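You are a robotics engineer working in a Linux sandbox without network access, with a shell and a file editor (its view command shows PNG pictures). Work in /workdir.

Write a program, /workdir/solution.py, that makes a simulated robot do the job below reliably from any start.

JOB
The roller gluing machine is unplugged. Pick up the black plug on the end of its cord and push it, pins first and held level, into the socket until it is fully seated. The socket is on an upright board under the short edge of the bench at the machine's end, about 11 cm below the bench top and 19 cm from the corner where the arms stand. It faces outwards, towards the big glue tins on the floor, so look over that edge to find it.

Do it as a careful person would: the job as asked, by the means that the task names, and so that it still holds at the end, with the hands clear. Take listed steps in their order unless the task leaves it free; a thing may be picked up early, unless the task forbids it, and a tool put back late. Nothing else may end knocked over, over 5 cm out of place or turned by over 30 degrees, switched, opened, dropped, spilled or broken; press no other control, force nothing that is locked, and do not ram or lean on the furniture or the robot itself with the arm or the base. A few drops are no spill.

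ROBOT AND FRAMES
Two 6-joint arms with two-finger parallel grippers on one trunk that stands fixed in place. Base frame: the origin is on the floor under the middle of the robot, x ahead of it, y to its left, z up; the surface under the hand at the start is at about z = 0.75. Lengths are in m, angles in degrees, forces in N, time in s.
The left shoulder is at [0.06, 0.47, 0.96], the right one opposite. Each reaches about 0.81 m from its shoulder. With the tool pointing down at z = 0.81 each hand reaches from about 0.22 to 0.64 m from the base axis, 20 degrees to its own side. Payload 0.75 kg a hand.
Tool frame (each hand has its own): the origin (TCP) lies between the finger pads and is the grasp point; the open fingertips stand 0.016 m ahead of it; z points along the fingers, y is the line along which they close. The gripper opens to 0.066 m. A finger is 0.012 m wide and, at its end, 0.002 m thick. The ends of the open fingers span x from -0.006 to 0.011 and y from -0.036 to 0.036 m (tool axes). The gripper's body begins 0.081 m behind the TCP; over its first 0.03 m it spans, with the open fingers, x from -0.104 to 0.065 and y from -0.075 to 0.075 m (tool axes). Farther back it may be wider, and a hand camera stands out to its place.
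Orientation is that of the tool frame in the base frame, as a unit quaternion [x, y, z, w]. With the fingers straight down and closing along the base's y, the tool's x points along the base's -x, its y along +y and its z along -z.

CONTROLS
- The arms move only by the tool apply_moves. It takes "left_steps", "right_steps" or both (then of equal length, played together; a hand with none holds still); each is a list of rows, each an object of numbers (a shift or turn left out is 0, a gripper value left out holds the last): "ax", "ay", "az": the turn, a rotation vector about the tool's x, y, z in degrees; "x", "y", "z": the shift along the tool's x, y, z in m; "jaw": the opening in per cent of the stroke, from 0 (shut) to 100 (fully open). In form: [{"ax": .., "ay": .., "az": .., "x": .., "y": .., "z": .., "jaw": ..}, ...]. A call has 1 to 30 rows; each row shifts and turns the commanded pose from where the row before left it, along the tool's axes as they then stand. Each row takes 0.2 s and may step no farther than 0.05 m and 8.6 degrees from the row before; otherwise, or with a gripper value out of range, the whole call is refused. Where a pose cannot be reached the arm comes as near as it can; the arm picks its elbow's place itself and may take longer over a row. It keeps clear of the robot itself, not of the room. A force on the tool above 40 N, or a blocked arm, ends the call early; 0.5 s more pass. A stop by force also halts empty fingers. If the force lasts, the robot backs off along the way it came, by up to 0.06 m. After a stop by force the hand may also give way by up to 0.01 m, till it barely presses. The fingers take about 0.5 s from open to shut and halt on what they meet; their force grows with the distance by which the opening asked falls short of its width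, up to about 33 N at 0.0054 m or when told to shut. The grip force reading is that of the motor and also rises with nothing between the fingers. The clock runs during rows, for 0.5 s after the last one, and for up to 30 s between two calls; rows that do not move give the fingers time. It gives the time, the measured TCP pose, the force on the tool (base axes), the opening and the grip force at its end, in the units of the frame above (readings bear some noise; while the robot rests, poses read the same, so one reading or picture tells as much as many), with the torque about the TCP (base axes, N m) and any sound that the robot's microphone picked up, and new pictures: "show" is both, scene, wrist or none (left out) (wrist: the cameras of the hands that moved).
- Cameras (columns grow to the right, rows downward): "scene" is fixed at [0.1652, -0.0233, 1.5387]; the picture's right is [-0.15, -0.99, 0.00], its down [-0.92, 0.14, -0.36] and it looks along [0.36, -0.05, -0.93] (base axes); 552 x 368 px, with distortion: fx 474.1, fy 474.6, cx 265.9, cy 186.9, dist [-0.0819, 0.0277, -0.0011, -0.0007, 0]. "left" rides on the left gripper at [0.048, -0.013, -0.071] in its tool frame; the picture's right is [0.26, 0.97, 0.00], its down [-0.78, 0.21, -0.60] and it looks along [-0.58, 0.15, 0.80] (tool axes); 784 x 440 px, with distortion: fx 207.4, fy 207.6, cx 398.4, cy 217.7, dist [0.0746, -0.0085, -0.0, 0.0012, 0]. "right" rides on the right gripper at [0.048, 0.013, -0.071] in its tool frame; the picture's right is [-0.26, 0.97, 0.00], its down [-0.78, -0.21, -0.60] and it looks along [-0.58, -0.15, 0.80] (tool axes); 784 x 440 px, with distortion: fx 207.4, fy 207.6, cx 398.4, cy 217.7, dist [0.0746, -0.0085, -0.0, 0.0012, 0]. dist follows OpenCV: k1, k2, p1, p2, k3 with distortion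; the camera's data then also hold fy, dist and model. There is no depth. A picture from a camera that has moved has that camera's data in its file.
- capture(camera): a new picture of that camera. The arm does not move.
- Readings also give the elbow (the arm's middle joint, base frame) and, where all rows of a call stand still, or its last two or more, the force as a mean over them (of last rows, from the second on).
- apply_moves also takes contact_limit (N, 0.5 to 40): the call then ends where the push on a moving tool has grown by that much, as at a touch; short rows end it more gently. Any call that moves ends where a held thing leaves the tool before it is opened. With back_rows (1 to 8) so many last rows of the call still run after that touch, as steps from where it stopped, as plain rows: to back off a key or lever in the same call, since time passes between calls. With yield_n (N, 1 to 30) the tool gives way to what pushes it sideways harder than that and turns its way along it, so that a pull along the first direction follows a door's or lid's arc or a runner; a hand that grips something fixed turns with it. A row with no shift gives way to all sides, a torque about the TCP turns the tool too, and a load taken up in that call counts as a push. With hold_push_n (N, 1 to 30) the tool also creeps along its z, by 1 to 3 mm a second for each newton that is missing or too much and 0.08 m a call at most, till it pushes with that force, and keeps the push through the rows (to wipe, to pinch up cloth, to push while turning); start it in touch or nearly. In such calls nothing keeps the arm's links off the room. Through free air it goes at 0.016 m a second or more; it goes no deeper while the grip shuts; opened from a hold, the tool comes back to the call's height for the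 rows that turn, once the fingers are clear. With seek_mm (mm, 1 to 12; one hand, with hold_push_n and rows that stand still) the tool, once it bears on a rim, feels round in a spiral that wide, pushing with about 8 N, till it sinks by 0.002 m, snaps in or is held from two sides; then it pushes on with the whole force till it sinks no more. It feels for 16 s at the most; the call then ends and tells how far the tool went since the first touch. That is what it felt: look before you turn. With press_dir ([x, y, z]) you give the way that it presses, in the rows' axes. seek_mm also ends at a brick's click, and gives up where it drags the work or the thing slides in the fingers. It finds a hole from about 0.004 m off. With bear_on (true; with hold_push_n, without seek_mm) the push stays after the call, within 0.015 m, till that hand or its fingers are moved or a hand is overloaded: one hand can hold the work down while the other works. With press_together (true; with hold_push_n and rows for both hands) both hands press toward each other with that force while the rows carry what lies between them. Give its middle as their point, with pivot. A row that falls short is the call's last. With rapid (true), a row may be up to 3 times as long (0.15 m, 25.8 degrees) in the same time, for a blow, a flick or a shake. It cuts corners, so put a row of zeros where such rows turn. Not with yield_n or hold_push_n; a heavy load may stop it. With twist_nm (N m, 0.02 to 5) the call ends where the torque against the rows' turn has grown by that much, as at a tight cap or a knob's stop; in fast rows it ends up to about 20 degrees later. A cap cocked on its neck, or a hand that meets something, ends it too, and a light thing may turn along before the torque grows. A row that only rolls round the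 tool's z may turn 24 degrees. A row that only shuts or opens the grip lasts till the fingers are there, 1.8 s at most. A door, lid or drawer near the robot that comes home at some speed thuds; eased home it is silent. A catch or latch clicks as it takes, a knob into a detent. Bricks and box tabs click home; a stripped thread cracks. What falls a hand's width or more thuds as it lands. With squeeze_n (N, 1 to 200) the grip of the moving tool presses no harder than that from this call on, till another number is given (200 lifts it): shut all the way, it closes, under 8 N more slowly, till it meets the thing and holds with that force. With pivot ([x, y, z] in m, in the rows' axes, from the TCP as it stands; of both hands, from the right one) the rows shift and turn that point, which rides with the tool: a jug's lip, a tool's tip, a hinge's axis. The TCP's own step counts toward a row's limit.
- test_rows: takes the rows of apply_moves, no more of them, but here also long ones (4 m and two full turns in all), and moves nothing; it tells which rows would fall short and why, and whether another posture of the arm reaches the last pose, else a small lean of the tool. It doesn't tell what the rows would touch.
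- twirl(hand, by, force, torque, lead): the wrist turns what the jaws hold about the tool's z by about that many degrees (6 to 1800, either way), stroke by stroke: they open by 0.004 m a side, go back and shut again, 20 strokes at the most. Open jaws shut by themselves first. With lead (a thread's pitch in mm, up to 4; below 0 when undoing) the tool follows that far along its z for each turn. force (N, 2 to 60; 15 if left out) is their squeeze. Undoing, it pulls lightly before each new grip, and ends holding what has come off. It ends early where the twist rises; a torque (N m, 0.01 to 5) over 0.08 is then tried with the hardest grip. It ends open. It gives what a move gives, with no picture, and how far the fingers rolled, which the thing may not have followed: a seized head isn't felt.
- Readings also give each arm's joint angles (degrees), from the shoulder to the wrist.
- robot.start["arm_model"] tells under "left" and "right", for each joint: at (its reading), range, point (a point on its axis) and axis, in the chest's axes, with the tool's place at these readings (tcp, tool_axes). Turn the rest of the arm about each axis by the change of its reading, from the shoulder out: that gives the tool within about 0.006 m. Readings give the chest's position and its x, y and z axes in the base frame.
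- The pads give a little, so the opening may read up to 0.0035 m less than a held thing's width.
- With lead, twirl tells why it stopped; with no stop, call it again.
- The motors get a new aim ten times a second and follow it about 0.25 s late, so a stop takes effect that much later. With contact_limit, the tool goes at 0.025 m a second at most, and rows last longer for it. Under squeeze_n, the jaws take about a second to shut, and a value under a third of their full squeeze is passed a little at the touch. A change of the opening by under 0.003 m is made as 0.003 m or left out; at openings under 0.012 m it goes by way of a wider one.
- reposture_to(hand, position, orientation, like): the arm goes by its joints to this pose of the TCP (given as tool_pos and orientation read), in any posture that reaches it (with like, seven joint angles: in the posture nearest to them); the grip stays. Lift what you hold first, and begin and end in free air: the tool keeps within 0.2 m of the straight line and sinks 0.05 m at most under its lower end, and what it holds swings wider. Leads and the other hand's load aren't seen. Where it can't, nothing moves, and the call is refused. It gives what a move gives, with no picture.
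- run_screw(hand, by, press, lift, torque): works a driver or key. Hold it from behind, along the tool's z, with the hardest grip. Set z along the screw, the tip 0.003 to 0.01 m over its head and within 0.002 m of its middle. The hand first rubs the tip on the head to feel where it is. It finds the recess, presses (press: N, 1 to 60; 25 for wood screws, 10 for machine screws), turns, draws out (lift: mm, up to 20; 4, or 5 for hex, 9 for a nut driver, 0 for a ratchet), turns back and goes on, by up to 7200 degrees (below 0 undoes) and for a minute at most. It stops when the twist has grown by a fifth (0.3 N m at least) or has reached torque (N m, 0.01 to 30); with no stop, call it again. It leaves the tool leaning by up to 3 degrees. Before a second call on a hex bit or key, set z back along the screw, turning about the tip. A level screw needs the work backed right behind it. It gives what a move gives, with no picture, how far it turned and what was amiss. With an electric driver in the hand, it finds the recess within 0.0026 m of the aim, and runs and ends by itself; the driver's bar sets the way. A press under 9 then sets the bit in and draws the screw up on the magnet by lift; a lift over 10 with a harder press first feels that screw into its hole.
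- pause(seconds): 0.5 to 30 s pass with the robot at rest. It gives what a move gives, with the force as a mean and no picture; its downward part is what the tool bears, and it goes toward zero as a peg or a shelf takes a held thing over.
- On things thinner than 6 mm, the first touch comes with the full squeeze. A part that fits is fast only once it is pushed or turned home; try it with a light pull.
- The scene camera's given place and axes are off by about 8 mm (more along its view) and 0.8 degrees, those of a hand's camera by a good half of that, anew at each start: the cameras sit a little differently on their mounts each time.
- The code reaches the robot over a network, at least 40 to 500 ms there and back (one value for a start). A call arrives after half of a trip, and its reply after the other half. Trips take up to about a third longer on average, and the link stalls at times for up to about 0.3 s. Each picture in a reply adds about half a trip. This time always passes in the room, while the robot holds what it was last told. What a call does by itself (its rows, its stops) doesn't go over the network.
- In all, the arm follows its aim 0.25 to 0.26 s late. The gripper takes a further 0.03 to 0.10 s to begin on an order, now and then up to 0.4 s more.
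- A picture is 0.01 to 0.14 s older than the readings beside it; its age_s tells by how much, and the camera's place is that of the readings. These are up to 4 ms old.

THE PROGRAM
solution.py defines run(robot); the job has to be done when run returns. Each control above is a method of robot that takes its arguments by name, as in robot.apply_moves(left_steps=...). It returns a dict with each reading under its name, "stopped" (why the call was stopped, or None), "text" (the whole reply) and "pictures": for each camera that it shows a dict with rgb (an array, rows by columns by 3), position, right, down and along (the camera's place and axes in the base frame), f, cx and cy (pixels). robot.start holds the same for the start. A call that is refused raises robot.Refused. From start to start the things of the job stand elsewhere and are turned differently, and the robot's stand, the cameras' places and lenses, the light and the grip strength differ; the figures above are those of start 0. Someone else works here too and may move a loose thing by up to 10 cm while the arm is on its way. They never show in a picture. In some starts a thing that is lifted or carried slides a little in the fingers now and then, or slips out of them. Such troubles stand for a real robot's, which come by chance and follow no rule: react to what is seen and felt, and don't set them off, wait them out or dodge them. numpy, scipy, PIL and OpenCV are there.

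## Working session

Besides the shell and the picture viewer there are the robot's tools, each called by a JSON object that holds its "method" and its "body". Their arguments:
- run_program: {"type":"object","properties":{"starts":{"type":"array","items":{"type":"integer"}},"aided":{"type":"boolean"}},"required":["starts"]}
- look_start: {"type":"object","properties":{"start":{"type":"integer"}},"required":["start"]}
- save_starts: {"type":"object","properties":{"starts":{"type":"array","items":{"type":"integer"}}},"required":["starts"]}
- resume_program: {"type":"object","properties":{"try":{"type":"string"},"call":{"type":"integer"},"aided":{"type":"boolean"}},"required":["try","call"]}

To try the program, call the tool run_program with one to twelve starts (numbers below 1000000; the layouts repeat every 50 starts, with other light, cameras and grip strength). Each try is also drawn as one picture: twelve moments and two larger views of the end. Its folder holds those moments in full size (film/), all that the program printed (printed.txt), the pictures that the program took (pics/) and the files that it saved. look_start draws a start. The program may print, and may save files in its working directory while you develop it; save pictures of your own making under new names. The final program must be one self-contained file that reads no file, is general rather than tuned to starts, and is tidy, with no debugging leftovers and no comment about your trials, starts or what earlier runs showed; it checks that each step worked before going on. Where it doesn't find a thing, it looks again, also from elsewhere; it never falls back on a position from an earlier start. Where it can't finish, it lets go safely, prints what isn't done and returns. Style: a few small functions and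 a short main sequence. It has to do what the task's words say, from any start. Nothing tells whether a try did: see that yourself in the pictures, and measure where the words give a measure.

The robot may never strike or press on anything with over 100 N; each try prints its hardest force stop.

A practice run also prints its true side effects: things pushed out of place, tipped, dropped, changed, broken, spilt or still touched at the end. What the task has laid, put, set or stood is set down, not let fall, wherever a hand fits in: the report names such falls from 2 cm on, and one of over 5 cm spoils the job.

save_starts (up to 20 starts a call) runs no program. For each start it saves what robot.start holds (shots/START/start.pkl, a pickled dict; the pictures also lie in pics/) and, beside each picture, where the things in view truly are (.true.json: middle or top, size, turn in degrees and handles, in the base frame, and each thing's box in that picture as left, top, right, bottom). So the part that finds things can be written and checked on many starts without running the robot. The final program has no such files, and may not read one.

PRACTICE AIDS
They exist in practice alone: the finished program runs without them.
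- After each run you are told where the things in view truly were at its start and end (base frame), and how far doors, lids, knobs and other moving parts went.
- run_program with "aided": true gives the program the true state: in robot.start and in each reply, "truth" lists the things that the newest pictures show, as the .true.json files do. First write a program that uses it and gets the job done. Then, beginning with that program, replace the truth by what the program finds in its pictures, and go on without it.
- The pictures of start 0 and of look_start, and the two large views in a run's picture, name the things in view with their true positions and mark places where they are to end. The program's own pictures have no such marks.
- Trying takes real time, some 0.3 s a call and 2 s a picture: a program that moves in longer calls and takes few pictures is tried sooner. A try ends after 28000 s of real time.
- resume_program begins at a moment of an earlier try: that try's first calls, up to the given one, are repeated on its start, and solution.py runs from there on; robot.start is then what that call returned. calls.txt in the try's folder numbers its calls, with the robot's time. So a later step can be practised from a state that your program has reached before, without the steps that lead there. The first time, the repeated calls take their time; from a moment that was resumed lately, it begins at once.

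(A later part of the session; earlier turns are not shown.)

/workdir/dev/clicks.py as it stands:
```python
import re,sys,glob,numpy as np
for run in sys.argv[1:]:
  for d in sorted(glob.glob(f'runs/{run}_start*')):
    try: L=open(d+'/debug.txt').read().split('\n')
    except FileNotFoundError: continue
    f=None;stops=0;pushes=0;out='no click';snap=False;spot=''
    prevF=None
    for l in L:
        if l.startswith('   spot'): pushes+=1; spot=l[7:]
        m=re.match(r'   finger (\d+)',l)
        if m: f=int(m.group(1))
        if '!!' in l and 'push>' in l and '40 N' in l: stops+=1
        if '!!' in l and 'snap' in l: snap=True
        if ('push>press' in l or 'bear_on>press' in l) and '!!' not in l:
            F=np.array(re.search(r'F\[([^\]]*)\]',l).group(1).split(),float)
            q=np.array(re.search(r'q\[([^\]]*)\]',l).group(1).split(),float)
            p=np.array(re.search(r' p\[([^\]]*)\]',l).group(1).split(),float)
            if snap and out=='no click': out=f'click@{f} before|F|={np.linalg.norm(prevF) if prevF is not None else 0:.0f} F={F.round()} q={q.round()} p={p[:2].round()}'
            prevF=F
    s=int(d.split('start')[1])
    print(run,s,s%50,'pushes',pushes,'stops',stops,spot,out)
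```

{"method": "run_program", "body": {"starts": [1113,1114,1115,1116,1117,1118,1119,1120,1121,1122,1123,1124]}}

```text
start 1113: the program ran to its end; ended at 138 s after 76 calls; force stops 0; side effects: none; picture: runs/092_start1113/film.png
truly, at the start (base frame, m): roller gluing machine plug middle [0.396, -0.082, 0.771], turned -163.0 degrees; socket middle [0.48, 0.048, 0.64], turned -180.0 degrees; roller gluing machine cord middle [0.586, 0.053, 0.65]
truly, at the end (base frame, m): roller gluing machine plug middle [0.48, 0.062, 0.64], turned 1.0 degrees; socket middle [0.48, 0.048, 0.64], turned -180.0 degrees; roller gluing machine cord middle [0.673, 0.045, 0.596]; batch card middle [0.602, -0.52, 0.759], turned 99.0 degrees; glued block of batch cards middle [0.598, -0.525, 0.755], turned 92.0 degrees; white work tray middle [0.615, -0.335, 0.765], turned 90.0 degrees; rubber stamp middle [0.595, -0.65, 0.79], turned 90.0 degrees; rubber band tin middle [0.716, -0.145, 0.769], turned 105.0 degrees; wooden mallet middle [0.744, -0.266, 0.804], turned 151.0 degrees
The plug is seated in the socket.

start 1114: the program ran to its end; ended at 136 s after 83 calls; force stops 0; side effects: none; picture: runs/092_start1114/film.png
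truly, at the start (base frame, m): roller gluing machine plug middle [0.483, -0.047, 0.771], turned 91.0 degrees; socket middle [0.48, -0.002, 0.64], turned -180.0 degrees; wooden mallet middle [0.745, -0.316, 0.804], turned 151.0 degrees
truly, at the end (base frame, m): roller gluing machine plug middle [0.48, 0.012, 0.64], turned -1.0 degrees; socket middle [0.48, -0.002, 0.64], turned -180.0 degrees; tangle of rubber bands middle [0.665, -0.12, 0.769], turned 105.0 degrees; roller gluing machine cord middle [0.705, -0.017, 0.574]; white work tray middle [0.615, -0.385, 0.765], turned 90.0 degrees; batch card middle [0.602, -0.57, 0.759], turned 99.0 degrees; glued block of batch cards middle [0.598, -0.575, 0.755], turned 92.0 degrees; wooden mallet middle [0.745, -0.316, 0.804], turned 151.0 degrees; rubber band tin middle [0.716, -0.194, 0.769], turned 105.0 degrees; rubber stamp middle [0.595, -0.7, 0.79], turned 90.0 degrees
The plug is seated in the socket.

start 1115: the program ran to its end; ended at 150 s after 80 calls; force stops 1, the hardest at 40 N; side effects: none; picture: runs/092_start1115/film.png
truly, at the start (base frame, m): roller gluing machine plug middle [0.377, -0.032, 0.769], turned 8.0 degrees; socket middle [0.48, -0.002, 0.64], turned -180.0 degrees; wooden mallet middle [0.745, -0.316, 0.804], turned 151.0 degrees; white work tray middle [0.615, -0.385, 0.765], turned 90.0 degrees; tangle of rubber bands middle [0.665, -0.12, 0.769], turned 105.0 degrees; tangle of rubber bands middle [0.687, -0.203, 0.769], turned 105.0 degrees; tangle of rubber bands middle [0.709, -0.284, 0.769], turned 105.0 degrees; rubber band tin middle [0.716, -0.194, 0.769], turned 105.0 degrees; tangle of rubber bands middle [0.723, -0.105, 0.769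], turned 105.0 degrees; tangle of rubber bands middle [0.745, -0.187, 0.769], turned 105.0 degrees; tangle of rubber bands middle [0.767, -0.269, 0.769], turned 105.0 degrees; glue pot lid middle [0.77, -0.408, 0.834], turned 90.0 degrees
truly, at the end (base frame, m): roller gluing machine plug middle [0.48, 0.012, 0.64], turned 0.0 degrees; socket middle [0.48, -0.002, 0.64], turned -180.0 degrees; tangle of rubber bands middle [0.665, -0.12, 0.769], turned 105.0 degrees; roller gluing machine cord middle [0.693, -0.021, 0.567]; tangle of rubber bands middle [0.723, -0.105, 0.769], turned 105.0 degrees; white work tray middle [0.615, -0.385, 0.765], turned 90.0 degrees; batch card middle [0.602, -0.57, 0.759], turned 99.0 degrees; glued block of batch cards middle [0.598, -0.575, 0.755], turned 92.0 degrees; wooden mallet middle [0.745, -0.316, 0.804], turned 151.0 degrees; tangle of rubber bands middle [0.687, -0.203, 0.769], turned 105.0 degrees; rubber band tin middle [0.716, -0.194, 0.769], turned 105.0 degrees; rubber stamp middle [0.595, -0.7, 0.79], turned 90.0 degrees; tangle of rubber bands middle [0.745, -0.187, 0.769], turned 105.0 degrees
The plug is seated in the socket.

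start 1116: the program ran to its end; ended at 149 s after 97 calls; force stops 1, the hardest at 40 N; side effects: none; picture: runs/092_start1116/film.png
truly, at the start (base frame, m): roller gluing machine plug middle [0.519, -0.174, 0.771], turned 170.0 degrees; socket middle [0.53, -0.002, 0.64], turned -180.0 degrees; wooden mallet middle [0.794, -0.316, 0.804], turned 151.0 degrees; white work tray middle [0.665, -0.385, 0.765], turned 90.0 degrees; tangle of rubber bands middle [0.759, -0.285, 0.769], turned 105.0 degrees; tangle of rubber bands middle [0.737, -0.204, 0.769], turned 105.0 degrees; batch card middle [0.652, -0.57, 0.759], turned 99.0 degrees; glued block of batch cards middle [0.648, -0.575, 0.755], turned 92.0 degrees; glue pot lid middle [0.82, -0.409, 0.834], turned 90.0 degrees; tangle of rubber bands middle [0.715, -0.12, 0.769], turned 105.0 degrees; rubber band tin middle [0.766, -0.195, 0.769], turned 105.0 degrees; yellow pull ring middle [0.771, -0.459, 0.752], turned 98.0 degrees; yellow glue pot middle [0.82, -0.409, 0.793], turned 90.0 degrees; tangle of rubber bands middle [0.817, -0.269, 0.769], turned 105.0 degrees; tangle of rubber bands middle [0.795, -0.187, 0.769], turned 105.0 degrees; tangle of rubber bands middle [0.773, -0.105, 0.769], turned 105.0 degrees
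truly, at the end (base frame, m): roller gluing machine plug middle [0.53, 0.012, 0.64], turned 1.0 degrees; socket middle [0.53, -0.002, 0.64], turned -180.0 degrees; tangle of rubber bands middle [0.715, -0.12, 0.769], turned 105.0 degrees; roller gluing machine cord middle [0.748, 0.0, 0.574]; tangle of rubber bands middle [0.773, -0.105, 0.769], turned 105.0 degrees; tangle of rubber bands middle [0.737, -0.204, 0.769], turned 105.0 degrees; white work tray middle [0.665, -0.385, 0.765], turned 90.0 degrees; batch card middle [0.652, -0.57, 0.759], turned 99.0 degrees; glued block of batch cards middle [0.648, -0.575, 0.755], turned 92.0 degrees; rubber band tin middle [0.766, -0.195, 0.769], turned 105.0 degrees; tangle of rubber bands middle [0.795, -0.187, 0.769], turned 105.0 degrees; wooden mallet middle [0.794, -0.316, 0.804], turned 151.0 degrees
The plug is seated in the socket.

start 1117: the program ran to its end; ended at 141 s after 79 calls; force stops 0; side effects: none; picture: runs/092_start1117/film.png
truly, at the start (base frame, m): roller gluing machine plug middle [0.393, -0.076, 0.771], turned -167.0 degrees; socket middle [0.43, -0.002, 0.64], turned -180.0 degrees; wooden mallet middle [0.694, -0.316, 0.804], turned 151.0 degrees; tangle of rubber bands middle [0.615, -0.12, 0.769], turned 105.0 degrees; tangle of rubber bands middle [0.637, -0.204, 0.769], turned 105.0 degrees; white work tray middle [0.565, -0.385, 0.765], turned 90.0 degrees; tangle of rubber bands middle [0.673, -0.105, 0.769], turned 105.0 degrees; rubber band tin middle [0.666, -0.195, 0.769], turned 105.0 degrees; tangle of rubber bands middle [0.659, -0.285, 0.769], turned 105.0 degrees; tangle of rubber bands middle [0.695, -0.187, 0.769], turned 105.0 degrees
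truly, at the end (base frame, m): roller gluing machine plug middle [0.43, 0.012, 0.64], turned 0.0 degrees; socket middle [0.43, -0.002, 0.64], turned -180.0 degrees; roller gluing machine cord middle [0.634, -0.011, 0.57]; white work tray middle [0.565, -0.385, 0.765], turned 90.0 degrees; batch card middle [0.552, -0.57, 0.759], turned 99.0 degrees; glued block of batch cards middle [0.548, -0.575, 0.755], turned 92.0 degrees; tangle of rubber bands middle [0.673, -0.105, 0.769], turned 105.0 degrees; wooden mallet middle [0.694, -0.316, 0.804], turned 151.0 degrees; rubber stamp middle [0.545, -0.7, 0.79], turned 90.0 degrees; tangle of rubber bands middle [0.637, -0.204, 0.769], turned 105.0 degrees; rubber band tin middle [0.666, -0.195, 0.769], turned 105.0 degrees; yellow pull ring middle [0.671, -0.459, 0.752], turned 98.0 degrees; glue pot lid middle [0.72, -0.409, 0.834], turned 90.0 degrees; tangle of rubber bands middle [0.659, -0.285, 0.769], turned 105.0 degrees; tally sheet middle [0.687, -0.557, 0.764], its own corners [[0.772, -0.627, 0.763], [0.781, -0.5, 0.764], [0.602, -0.487, 0.764], [0.593, -0.615, 0.763]], 100% lying open; yellow glue pot middle [0.72, -0.409, 0.793], turned 90.0 degrees
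The plug is seated in the socket.

start 1118: the program ran to its end; ended at 144 s after 85 calls; force stops 0; side effects: none; picture: runs/092_start1118/film.png
truly, at the start (base frame, m): roller gluing machine plug middle [0.445, 0.02, 0.771], turned 49.0 degrees; socket middle [0.48, 0.048, 0.64], turned -180.0 degrees; wooden mallet middle [0.744, -0.266, 0.804], turned 151.0 degrees; tangle of rubber bands middle [0.665, -0.07, 0.769], turned 105.0 degrees; white work tray middle [0.615, -0.335, 0.765], turned 90.0 degrees; tangle of rubber bands middle [0.687, -0.154, 0.769], turned 105.0 degrees
truly, at the end (base frame, m): roller gluing machine plug middle [0.48, 0.062, 0.64], turned -1.0 degrees; socket middle [0.48, 0.048, 0.64], turned -180.0 degrees; tangle of rubber bands middle [0.665, -0.07, 0.769], turned 105.0 degrees; roller gluing machine cord middle [0.704, 0.029, 0.573]; tangle of rubber bands middle [0.723, -0.055, 0.769], turned 105.0 degrees; batch card middle [0.602, -0.52, 0.759], turned 99.0 degrees; glued block of batch cards middle [0.598, -0.525, 0.755], turned 92.0 degrees; white work tray middle [0.615, -0.335, 0.765], turned 90.0 degrees; rubber stamp middle [0.595, -0.65, 0.79], turned 90.0 degrees; tangle of rubber bands middle [0.687, -0.154, 0.769], turned 105.0 degrees; rubber band tin middle [0.716, -0.145, 0.769], turned 105.0 degrees; tangle of rubber bands middle [0.745, -0.137, 0.769], turned 105.0 degrees; wooden mallet middle [0.744, -0.266, 0.804], turned 151.0 degrees
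The plug is seated in the socket.

start 1119: the program ran to its end; ended at 126 s after 83 calls; force stops 0; side effects: none; picture: runs/092_start1119/film.png
truly, at the start (base frame, m): roller gluing machine plug middle [0.42, -0.109, 0.771], turned -99.0 degrees; socket middle [0.48, -0.002, 0.64], turned -180.0 degrees; wooden mallet middle [0.744, -0.316, 0.804], turned 151.0 degrees; tangle of rubber bands middle [0.665, -0.12, 0.769], turned 105.0 degrees; tangle of rubber bands middle [0.687, -0.204, 0.769], turned 105.0 degrees; white work tray middle [0.615, -0.385, 0.765], turned 90.0 degrees; rubber band tin middle [0.716, -0.195, 0.769], turned 105.0 degrees; tangle of rubber bands middle [0.709, -0.285, 0.769], turned 105.0 degrees; roller gluing machine cord middle [0.569, -0.004, 0.665]; tangle of rubber bands middle [0.723, -0.105, 0.769], turned 105.0 degrees; tangle of rubber bands middle [0.745, -0.187, 0.769], turned 105.0 degrees; tangle of rubber bands middle [0.767, -0.269, 0.769], turned 105.0 degrees
truly, at the end (base frame, m): roller gluing machine plug middle [0.48, 0.012, 0.64], turned 0.0 degrees; socket middle [0.48, -0.002, 0.64], turned -180.0 degrees; roller gluing machine cord middle [0.607, 0.016, 0.702]; tangle of rubber bands middle [0.665, -0.12, 0.769], turned 105.0 degrees; tangle of rubber bands middle [0.723, -0.105, 0.769], turned 105.0 degrees; white work tray middle [0.615, -0.385, 0.765], turned 90.0 degrees; batch card middle [0.602, -0.57, 0.759], turned 99.0 degrees; glued block of batch cards middle [0.598, -0.575, 0.755], turned 92.0 degrees; tangle of rubber bands middle [0.687, -0.204, 0.769], turned 105.0 degrees; wooden mallet middle [0.744, -0.316, 0.804], turned 151.0 degrees; rubber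 band tin middle [0.716, -0.195, 0.769], turned 105.0 degrees; rubber stamp middle [0.595, -0.7, 0.79], turned 90.0 degrees; tangle of rubber bands middle [0.745, -0.187, 0.769], turned 105.0 degrees
The plug is seated in the socket.

start 1120: the program ran to its end; ended at 149 s after 79 calls; force stops 0; side effects: none; picture: runs/092_start1120/film.png
truly, at the start (base frame, m): roller gluing machine plug middle [0.31, -0.077, 0.769], turned -84.0 degrees; socket middle [0.43, -0.002, 0.64], turned -180.0 degrees; wooden mallet middle [0.694, -0.316, 0.804], turned 151.0 degrees; tangle of rubber bands middle [0.615, -0.12, 0.769], turned 105.0 degrees; white work tray middle [0.565, -0.385, 0.765], turned 90.0 degrees; tangle of rubber bands middle [0.637, -0.204, 0.769], turned 105.0 degrees; roller gluing machine cord middle [0.501, -0.002, 0.67]; tangle of rubber bands middle [0.659, -0.285, 0.769], turned 105.0 degrees; rubber band tin middle [0.666, -0.195, 0.769], turned 105.0 degrees; tangle of rubber bands middle [0.673, -0.105, 0.769], turned 105.0 degrees; tangle of rubber bands middle [0.695, -0.187, 0.769], turned 105.0 degrees; tangle of rubber bands middle [0.717, -0.269, 0.769], turned 105.0 degrees
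truly, at the end (base frame, m): roller gluing machine plug middle [0.43, 0.012, 0.64], turned 0.0 degrees; socket middle [0.43, -0.002, 0.64], turned -180.0 degrees; roller gluing machine cord middle [0.558, 0.023, 0.678]; tangle of rubber bands middle [0.615, -0.12, 0.769], turned 105.0 degrees; white work tray middle [0.565, -0.385, 0.765], turned 90.0 degrees; batch card middle [0.552, -0.57, 0.759], turned 99.0 degrees; glued block of batch cards middle [0.548, -0.575, 0.755], turned 92.0 degrees; tangle of rubber bands middle [0.673, -0.105, 0.769], turned 105.0 degrees; wooden mallet middle [0.694, -0.316, 0.804], turned 151.0 degrees; tangle of rubber bands middle [0.637, -0.204, 0.769], turned 105.0 degrees; rubber band tin middle [0.666, -0.195, 0.769], turned 105.0 degrees; yellow pull ring middle [0.671, -0.459, 0.752], turned 98.0 degrees; glue pot lid middle [0.72, -0.409, 0.834], turned 90.0 degrees; tangle of rubber bands middle [0.659, -0.285, 0.769], turned 105.0 degrees; tangle of rubber bands middle [0.695, -0.187, 0.769], turned 105.0 degrees; tally sheet middle [0.687, -0.557, 0.764], its own corners [[0.772, -0.627, 0.763], [0.781, -0.5, 0.764], [0.602, -0.487, 0.764], [0.593, -0.615, 0.763]], 100% lying open
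The plug is seated in the socket.

start 1121: the program ran to its end; ended at 138 s after 83 calls; force stops 0; side effects: none; picture: runs/092_start1121/film.png
truly, at the start (base frame, m): roller gluing machine plug middle [0.469, -0.149, 0.771], turned 87.0 degrees; socket middle [0.48, -0.052, 0.64], turned -180.0 degrees; wooden mallet middle [0.744, -0.366, 0.804], turned 151.0 degrees; white work tray middle [0.615, -0.435, 0.765], turned 90.0 degrees; tangle of rubber bands middle [0.665, -0.17, 0.769], turned 105.0 degrees; tangle of rubber bands middle [0.687, -0.254, 0.769], turned 105.0 degrees; tangle of rubber bands middle [0.709, -0.335, 0.769], turned 105.0 degrees
truly, at the end (base frame, m): roller gluing machine plug middle [0.48, -0.037, 0.64], turned 0.0 degrees; socket middle [0.48, -0.052, 0.64], turned -180.0 degrees; tangle of rubber bands middle [0.665, -0.17, 0.769], turned 105.0 degrees; roller gluing machine cord middle [0.705, -0.061, 0.574]; tangle of rubber bands middle [0.723, -0.155, 0.769], turned 105.0 degrees; white work tray middle [0.615, -0.435, 0.765], turned 90.0 degrees; wooden mallet middle [0.744, -0.366, 0.804], turned 151.0 degrees; batch card middle [0.602, -0.62, 0.759], turned 99.0 degrees; glued block of batch cards middle [0.598, -0.625, 0.755], turned 92.0 degrees; tangle of rubber bands middle [0.687, -0.254, 0.769], turned 105.0 degrees; rubber band tin middle [0.716, -0.245, 0.769], turned 105.0 degrees; tangle of rubber bands middle [0.745, -0.237, 0.769], turned 105.0 degrees
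The plug is seated in the socket.

start 1122: the program ran to its end; ended at 188 s after 107 calls; force stops 0; side effects: none; picture: runs/092_start1122/film.png
truly, at the start (base frame, m): roller gluing machine plug middle [0.427, -0.121, 0.769], turned 57.0 degrees; socket middle [0.48, -0.002, 0.64], turned -180.0 degrees; wooden mallet middle [0.745, -0.316, 0.804], turned 151.0 degrees; tangle of rubber bands middle [0.665, -0.12, 0.769], turned 105.0 degrees; tangle of rubber bands middle [0.687, -0.203, 0.769], turned 105.0 degrees; white work tray middle [0.615, -0.385, 0.765], turned 90.0 degrees; rubber band tin middle [0.716, -0.194, 0.769], turned 105.0 degrees; tangle of rubber bands middle [0.709, -0.284, 0.769], turned 105.0 degrees; tangle of rubber bands middle [0.723, -0.105, 0.769], turned 105.0 degrees; tangle of rubber bands middle [0.745, -0.187, 0.769], turned 105.0 degrees
truly, at the end (base frame, m): roller gluing machine plug middle [0.48, 0.012, 0.64], turned 1.0 degrees; socket middle [0.48, -0.002, 0.64], turned -180.0 degrees; tangle of rubber bands middle [0.665, -0.12, 0.769], turned 105.0 degrees; roller gluing machine cord middle [0.703, 0.0, 0.571]; tangle of rubber bands middle [0.723, -0.105, 0.769], turned 105.0 degrees; white work tray middle [0.615, -0.385, 0.765], turned 90.0 degrees; batch card middle [0.602, -0.57, 0.759], turned 99.0 degrees; glued block of batch cards middle [0.598, -0.575, 0.755], turned 92.0 degrees; tangle of rubber bands middle [0.687, -0.203, 0.769], turned 105.0 degrees; wooden mallet middle [0.745, -0.316, 0.804], turned 151.0 degrees; rubber band tin middle [0.716, -0.194, 0.769], turned 105.0 degrees; rubber stamp middle [0.595, -0.7, 0.79], turned 90.0 degrees
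The plug is seated in the socket.

start 1123: the program ran to its end; ended at 126 s after 76 calls; force stops 0; side effects: none; picture: runs/092_start1123/film.png
truly, at the start (base frame, m): roller gluing machine plug middle [0.505, -0.136, 0.769], turned 46.0 degrees; socket middle [0.48, -0.002, 0.64], turned -180.0 degrees; wooden mallet middle [0.744, -0.316, 0.804], turned 151.0 degrees; tangle of rubber bands middle [0.665, -0.12, 0.769], turned 105.0 degrees; white work tray middle [0.615, -0.385, 0.765], turned 90.0 degrees; tangle of rubber bands middle [0.687, -0.204, 0.769], turned 105.0 degrees; tangle of rubber bands middle [0.709, -0.285, 0.769], turned 105.0 degrees; rubber band tin middle [0.716, -0.195, 0.769], turned 105.0 degrees; tangle of rubber bands middle [0.723, -0.105, 0.769], turned 105.0 degrees; tangle of rubber bands middle [0.745, -0.187, 0.769], turned 105.0 degrees; tangle of rubber bands middle [0.767, -0.269, 0.769], turned 105.0 degrees; glue pot lid middle [0.77, -0.409, 0.834], turned 90.0 degrees
truly, at the end (base frame, m): roller gluing machine plug middle [0.48, 0.012, 0.64], turned 1.0 degrees; socket middle [0.48, -0.002, 0.64], turned -180.0 degrees; tangle of rubber bands middle [0.665, -0.12, 0.769], turned 105.0 degrees; roller gluing machine cord middle [0.713, 0.009, 0.579]; tangle of rubber bands middle [0.723, -0.105, 0.769], turned 105.0 degrees; white work tray middle [0.615, -0.385, 0.765], turned 90.0 degrees; batch card middle [0.602, -0.57, 0.759], turned 99.0 degrees; glued block of batch cards middle [0.598, -0.575, 0.755], turned 92.0 degrees; wooden mallet middle [0.744, -0.316, 0.804], turned 151.0 degrees; tangle of rubber bands middle [0.687, -0.204, 0.769], turned 105.0 degrees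; rubber band tin middle [0.716, -0.195, 0.769], turned 105.0 degrees; rubber stamp middle [0.595, -0.7, 0.79], turned 90.0 degrees
The plug is seated in the socket.

start 1124: the program ran to its end; ended at 129 s after 83 calls; force stops 0; side effects: none; picture: runs/092_start1124/film.png
truly, at the start (base frame, m): roller gluing machine plug middle [0.39, -0.097, 0.771], turned 95.0 degrees; socket middle [0.48, -0.002, 0.64], turned -180.0 degrees; wooden mallet middle [0.745, -0.316, 0.804], turned 151.0 degrees; tangle of rubber bands middle [0.665, -0.12, 0.769], turned 105.0 degrees; white work tray middle [0.615, -0.385, 0.765], turned 90.0 degrees; tangle of rubber bands middle [0.687, -0.203, 0.769], turned 105.0 degrees; tangle of rubber bands middle [0.709, -0.284, 0.769], turned 105.0 degrees; rubber band tin middle [0.716, -0.194, 0.769], turned 105.0 degrees
truly, at the end (base frame, m): roller gluing machine plug middle [0.48, 0.012, 0.64], turned 0.0 degrees; socket middle [0.48, -0.002, 0.64], turned -180.0 degrees; tangle of rubber bands middle [0.665, -0.12, 0.769], turned 105.0 degrees; roller gluing machine cord middle [0.7, -0.018, 0.573]; tangle of rubber bands middle [0.723, -0.105, 0.769], turned 105.0 degrees; white work tray middle [0.615, -0.385, 0.765], turned 90.0 degrees; batch card middle [0.602, -0.57, 0.759], turned 99.0 degrees; glued block of batch cards middle [0.598, -0.575, 0.755], turned 92.0 degrees; tangle of rubber bands middle [0.687, -0.203, 0.769], turned 105.0 degrees; wooden mallet middle [0.745, -0.316, 0.804], turned 151.0 degrees; rubber band tin middle [0.716, -0.194, 0.769], turned 105.0 degrees; rubber stamp middle [0.595, -0.7, 0.79], turned 90.0 degrees; tangle of rubber bands middle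 [0.745, -0.187, 0.769], turned 105.0 degrees
The plug is seated in the socket.
```

```bash
cd /workdir && grep '!!' runs/092_*/debug.txt | grep -v snap | cut -c1-170; python dev/clicks.py 092 | cut -c1-60; ./build.sh final; wc -l solution.py; awk 'length>120' solution.py; grep -n "_p(\|open(\|pickle\|truth" solution.py; python - <<'EOF'
import ast,re
s=open('/workdir/solution.py').read(); t=ast.parse(s)
names=set()
for n in ast.walk(t):
    if isinstance(n,(ast.FunctionDef,ast.ClassDef)): names.add(n.name)
    if isinstance(n,ast.Name) and isinstance(n.ctx,ast.Store): names.add(n.id)
    if isinstance(n,ast.arg): names.add(n.arg)
    if isinstance(n,ast.Attribute) and isinstance(n.ctx,ast.Store): names.add(n.attr)
print([n for n in names if len(re.findall(r'\b'+n+r'\b',s))<2])
for f in ast.walk(t):
    if isinstance(f,ast.FunctionDef):
        st={n.id for n in ast.walk(f) if isinstance(n,ast.Name) and isinstance(n.ctx,ast.Store)}|{a.arg for a in f.args.args}
        ld={n.id for n in ast.walk(f) if isinstance(n,ast.Name) and isinstance(n.ctx,ast.Load)}
        u=st-ld-{'_','self'}
        if u: print(f.name,u)
EOF
cat src/b_vision.py
```

```text
runs/092_start1116/debug.txt:  !! 76 press_home>push>bear_on>press>drive stopped in row 3 (left hand): the force on the tool passed its limit at 40 N (the readings are fr
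092 1113 13 pushes 1 stops 0  [-0. -0.] click@20 before|F|=3
092 1114 14 pushes 1 stops 0  [-0.  0.] click@20 before|F|=3
092 1115 15 pushes 1 stops 1  [-0. -0.] click@22 before|F|=3
092 1116 16 pushes 2 stops 1  [-0. -0.] click@28 before|F|=3
092 1117 17 pushes 1 stops 0  [-0. -0.] click@20 before|F|=3
092 1118 18 pushes 1 stops 0  [-0. -0.] click@22 before|F|=3
092 1119 19 pushes 1 stops 0  [-0. -0.] click@20 before|F|=3
092 1120 20 pushes 1 stops 0  [ 0. -0.] click@20 before|F|=3
092 1121 21 pushes 1 stops 0  [-0. -0.] click@17 before|F|=2
092 1122 22 pushes 1 stops 0  [-0. -0.] click@20 before|F|=3
092 1123 23 pushes 1 stops 0  [-0.  0.] click@20 before|F|=3
092 1124 24 pushes 1 stops 0  [-0. -0.] click@20 before|F|=2
1009 solution.py
[]


# ---------------------------------------------------------------- seeing

GLARE = 0.35        # pixels by which the bright side of an edge spreads over the dark one


def best(fits):
    return max(fits, key=lambda fit: fit[0], default=(0, None))


class View:
    """A picture, the camera that took it, and the fitting of outlines to its edges."""

    def __init__(self, picture):
        axes = np.column_stack([picture[k] for k in ("right", "down", "along")])
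        self.place = pose(axes, picture["position"])
        self.lens = np.array([[picture["f"], 0, picture["cx"]], [0, picture["fy"], picture["cy"]], [0, 0, 1]])
        self.dist = np.array(picture["dist"], float)
        self.rgb = np.asarray(picture["rgb"], np.float32)
        self.grey = self.rgb @ np.float32([0.45, 0.45, 0.1])
        self.level = cv2.GaussianBlur(self.grey, (0, 0), 5) + 15
        self.logs = np.log(cv2.GaussianBlur(self.rgb, (0, 0), 0.8) + 12)
        self.warmth = self.logs[..., 0] - self.logs[..., 2]
        self.size = np.array(self.grey.shape[::-1])
        self.hidden = np.zeros(self.grey.shape, np.uint8)

    def pixels(self, points):
        p = carry(inv(self.place), points)
        xy = p[:, :2] / np.maximum(p[:, 2:], 0.2 * np.linalg.norm(p, axis=1, keepdims=True))
        r2 = np.minimum((xy * xy).sum(1, keepdims=True), 4)
        xy = xy * (1 + self.dist[0] * r2 + self.dist[1] * r2 * r2) + r2 * self.dist[3:1:-1] \
            + 2 * xy * (xy @ self.dist[3:1:-1])[:, None]
        return xy * self.lens.diagonal()[:2] + self.lens[:2, 2]

    def rays(self, pixels):
        xy = cv2.undistortPoints(np.float64(pixels).reshape(-1, 1, 2), self.lens, self.dist)[:, 0]
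        return np.column_stack([xy, np.ones(len(xy))]) @ self.place[:3, :3].T

    def cover(self, parts, margin=0):
        mask = np.zeros(self.grey.shape, np.uint8)
        for part in parts:
            hull = np.int32(np.round(cv2.convexHull(np.float32(self.pixels(part)))))
            cv2.fillConvexPoly(mask, hull, 1)
            if margin:
                cv2.polylines(mask, [hull], True, 1, 2 * margin)
        return mask

    def outline(self, shape, at):
        """Points on the shape's outline (own frame), their outward normals in the picture, and their signs."""
        found, hulls = [], []
        for part, sign in shape:
            uv = self.pixels(carry(at, part))
            k = cv2.convexHull(np.float32(uv), returnPoints=False)[:, 0]
            hulls.append(uv[k])
            if sign is not None:
                k = np.r_[k, k[0]]
                run = np.r_[0, np.cumsum(np.linalg.norm(np.diff(uv[k], axis=0), axis=1))]
                s = np.arange(0, run[-1], 2.0)
                on, ahead, behind = (np.column_stack([np.interp((s + d) % run[-1], run, c)
                                                      for c in np.column_stack([uv[k], part[k]]).T])
                                     for d in (0, 1, -1))
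                normal = unit((ahead - behind)[:, 1::-1] * (1, -1))
                found.append(np.column_stack([on, normal, np.full(len(s), sign), np.full(len(s), len(hulls) - 1)]))
        found = np.vstack(found)
        found = found[np.all((found[:, :2] > 3) & (found[:, :2] < self.size - 4), axis=1)]
        for i, hull in enumerate(hulls):
            sides = unit((np.roll(hull, -1, 0) - hull)[:, ::-1] * (1, -1))
            outside = (found[:, :2] @ sides.T - (hull * sides).sum(1)).max(1) > 1.5
            found = found[outside | (found[:, 8] == i) | (found[:, 7] * (shape[i][1] or 0) < 0)]
        found = found[self.hidden[np.int32(found[:, 1]), np.int32(found[:, 0])] == 0]
        return found[:, 2:5], found[:, 5:7], found[:, 7]

    def slopes(self, blur):
        soft = cv2.GaussianBlur(self.grey, (0, 0), blur)
        return np.dstack(np.gradient(soft)[::-1]) * (blur + 0.7) / self.level[..., None]

    @staticmethod
    def edges(slopes, uv, normal, sign):
        """How strongly the picture brightens outwards (sign above 0) or darkens (below 0) at uv[point, k]."""
        rise = (cv2.remap(slopes, np.float32(uv), None, cv2.INTER_LINEAR) * normal[:, None]).sum(2)
        return rise * np.sign(sign)[:, None]

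    def search(self, shape, guesses, reach, keep):
        """Slides each guess across the picture by up to reach pixels; gives the best poses."""
        slopes, ranked = self.slopes(1.8), []
        steps = np.array(list(itertools.product(np.arange(-reach, reach + 1, 2.0), repeat=2)))
        for at in guesses:
            points, normal, sign = (a[::2] for a in self.outline(shape, at))
            if len(points) > 8:
                uv = self.pixels(carry(at, points))[:, None] + steps
                score = np.abs(sign) @ np.tanh(self.edges(slopes, uv, normal, sign) / 0.15) / (np.abs(sign).sum() + 8)
                here = self.pixels([at[:3, 3]])[0]
                rays = unit(self.rays([here, here + steps[score.argmax()]]))
                slide = (rays[1] - rays[0]) * np.linalg.norm(at[:3, 3] - self.place[:3, 3])
                ranked.append((score.max(), shift(*slide) @ at))
        return [at for _, at in sorted(ranked, key=lambda r: -r[0])[:keep]]

    def fit(self, shape, at, prior, doubt, widths=(3, 3, 2, 2, 1.5, 1.5, 1, 1)):
        """Draws the outline on to the edges, held to prior with the doubt (m, degrees); gives a score and the pose."""
        slopes, across = self.slopes(0.7), np.arange(-8, 8.1, 0.25)
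        stiffness, tiny = np.diag(1 / np.square(doubt)), np.array([1e-5] * 3 + [1e-2] * 3)
        for width in widths:
            points, normal, sign = self.outline(shape, at)
            if len(points) < 10:
                return 0, at
            uv = self.pixels(carry(at, points))
            outward = (across - GLARE * np.sign(sign)[:, None])[..., None] * normal[:, None]
            edge = np.maximum(self.edges(slopes, uv[:, None] + outward, normal, sign), 0)
            peak, inner = np.zeros_like(edge), edge[:, 1:-1]
            peak[:, 1:-1] = np.tanh(inner / 0.12) ** 2 * (inner > edge[:, :-2]) * (inner >= edge[:, 2:])
            jac = np.column_stack([((self.pixels(carry(moved(at, d), points)) - uv) * normal).sum(1)
                                   for d in np.diag(tiny)]) / tiny
            step = np.zeros(6)
            for _ in range(4):
                like = peak * np.exp(-0.5 * ((across - (jac @ step)[:, None]) / width) ** 2)
                like *= np.abs(sign)[:, None] / (like.sum(1, keepdims=True) + 0.25)
                weight = like.sum(1)[:, None] / (4 * width ** 2)
                step = np.linalg.solve(jac.T @ (weight * jac) + stiffness,
                                       jac.T @ (like @ across) / (4 * width ** 2) + stiffness @ between(at, prior))
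            at = moved(at, step)
        agree = (np.sqrt(peak) * np.exp(-0.5 * (across - (jac @ step)[:, None]) ** 2)).max(1)
        return np.abs(sign) @ agree / (np.abs(sign).sum() + 10), at

    def find(self, shape, guess, spread, doubt, turns=(np.eye(4),)):
        """The best fit within spread (m) of the guess, tried with each of the turns: its score and its pose."""
        sight = guess[:3, 3] - self.place[:3, 3]
        far = np.linalg.norm(sight)
        depths = 0.03 * np.arange(-int(spread / far / 0.03), int(spread / far / 0.03) + 1)
        guesses = [shift(*sight * depth) @ guess @ other for depth in depths for other in turns]
        starts = self.search(shape, guesses, 2 * np.ceil(0.6 * spread / far * self.lens[0, 0]), 6 + len(turns) // 7)
        return best([(0, guess)] + [self.fit(shape, at, at, [spread] * 3 + list(doubt)) for at in starts])

    def from_above(self, low, high, level):
        """A map of the level plane between two corners, 2 mm a pixel: its points and how far each is from black."""
        x, y = np.meshgrid(np.arange(low[0], high[0], 2 * MM), np.arange(low[1], high[1], 2 * MM))
        points = np.dstack([x, y, np.full(x.shape, level)])
        uv = np.float32(self.pixels(points.reshape(-1, 3)).reshape(*x.shape, 2))
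        gaudy = np.minimum(self.logs[..., 1], np.log(180)) + 2 * np.abs(self.warmth + 0.15)
        gaudy[self.hidden > 0] = np.nan
        return points, cv2.remap(np.float32(gaudy), uv, None, cv2.INTER_NEAREST, borderValue=np.nan)


def dark_spots(view, corner):
    """The three likeliest places on the bench where a dark, plug-sized thing has bare wood beside it."""
    points, gaudy = view.from_above(corner + (-0.08, -0.42), corner + (0.46, 0.11), LYING)

    def round_about(radius):
        angles = np.linspace(0, 2 * np.pi, 24, endpoint=False)
        steps = np.int32(np.round(radius * np.column_stack([np.cos(angles), np.sin(angles)])))
        return np.sort([np.roll(gaudy, step, (0, 1)) for step in steps], axis=0)

    score = np.nan_to_num(round_about(21)[7:14].mean(0) - np.maximum(round_about(6)[20], round_about(2)[20]))
    score[np.isnan(round_about(21)[17] + round_about(12)[23])] = 0
    score = cv2.GaussianBlur(score, (0, 0), 2)
    peaks = (score == cv2.dilate(score, np.ones((31, 31)))) & (score > 0.4)
    peaks[:35], peaks[-35:], peaks[:, :35], peaks[:, -35:] = (False,) * 4
    return points[peaks][np.argsort(-score[peaks])[:3]]


def boot_showing(view, plug):
    """How much of the boot's place beside the body looks black (up to 1), or like wood, lit or shaded (down to -1)."""
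    body, boot, about = (view.cover([carry(plug, part)]) for part in (BODY, BOOT, 2 * BODY))
    if not np.any(about > body):
        return 0
    black = view.grey < 0.75 * np.percentile(view.grey[about > body], 70)
    black &= view.warmth < np.median(view.warmth[about > body]) - 0.08
    return np.where(black, 1, -1)[boot > body].sum() / (boot.sum() + 1)


def cord_across(view, socket):
    """Whether something dark lies across the middle of the socket's face, where the plug has to sit."""
    holes = view.cover([carry(socket, hole) for hole, _ in SOCKET[1:]], 2)
    grey = view.grey[view.cover([carry(socket, ring((0, 0, 0), 32, 2))]) > (view.hidden | holes)]
    return grey.size > 0 and np.mean(grey < 0.4 * np.percentile(grey, 80)) > 0.04


def clutter_test(view, corner, spot):
    """A function that tells which points are seen against things on the bench, other than the one at the spot."""
    def patch(x, y):
        return view.cover([np.r_[corner, BENCH] + block(x, y, (0, 0), 0)])

    logs = np.log(cv2.medianBlur(np.uint8(view.rgb), 13) + 12.0)
    logs -= np.median(logs[patch((45, 280), (-220, -45)) > 0], axis=0)
    not_wood = (np.abs(logs).max(2) > 0.5) | (np.ptp(logs, axis=2) > 0.14)
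    not_wood[view.cover([spot + ring((0, 0, 0), 40, 2)]) > 0] = False
    clutter = cv2.dilate(not_wood * patch((45, 560), (-500, -45)), np.ones((21, 21))).T
    return lambda points: clutter[tuple(np.int32(np.clip(view.pixels(points), 0, view.size - 1)).T)]
```

```bash
cd /workdir && cp solution.py solution_final_093.py.bak && md5sum solution.py
```

```text
5c362db13217f27f75e6986b3e2efbf8  solution.py
```

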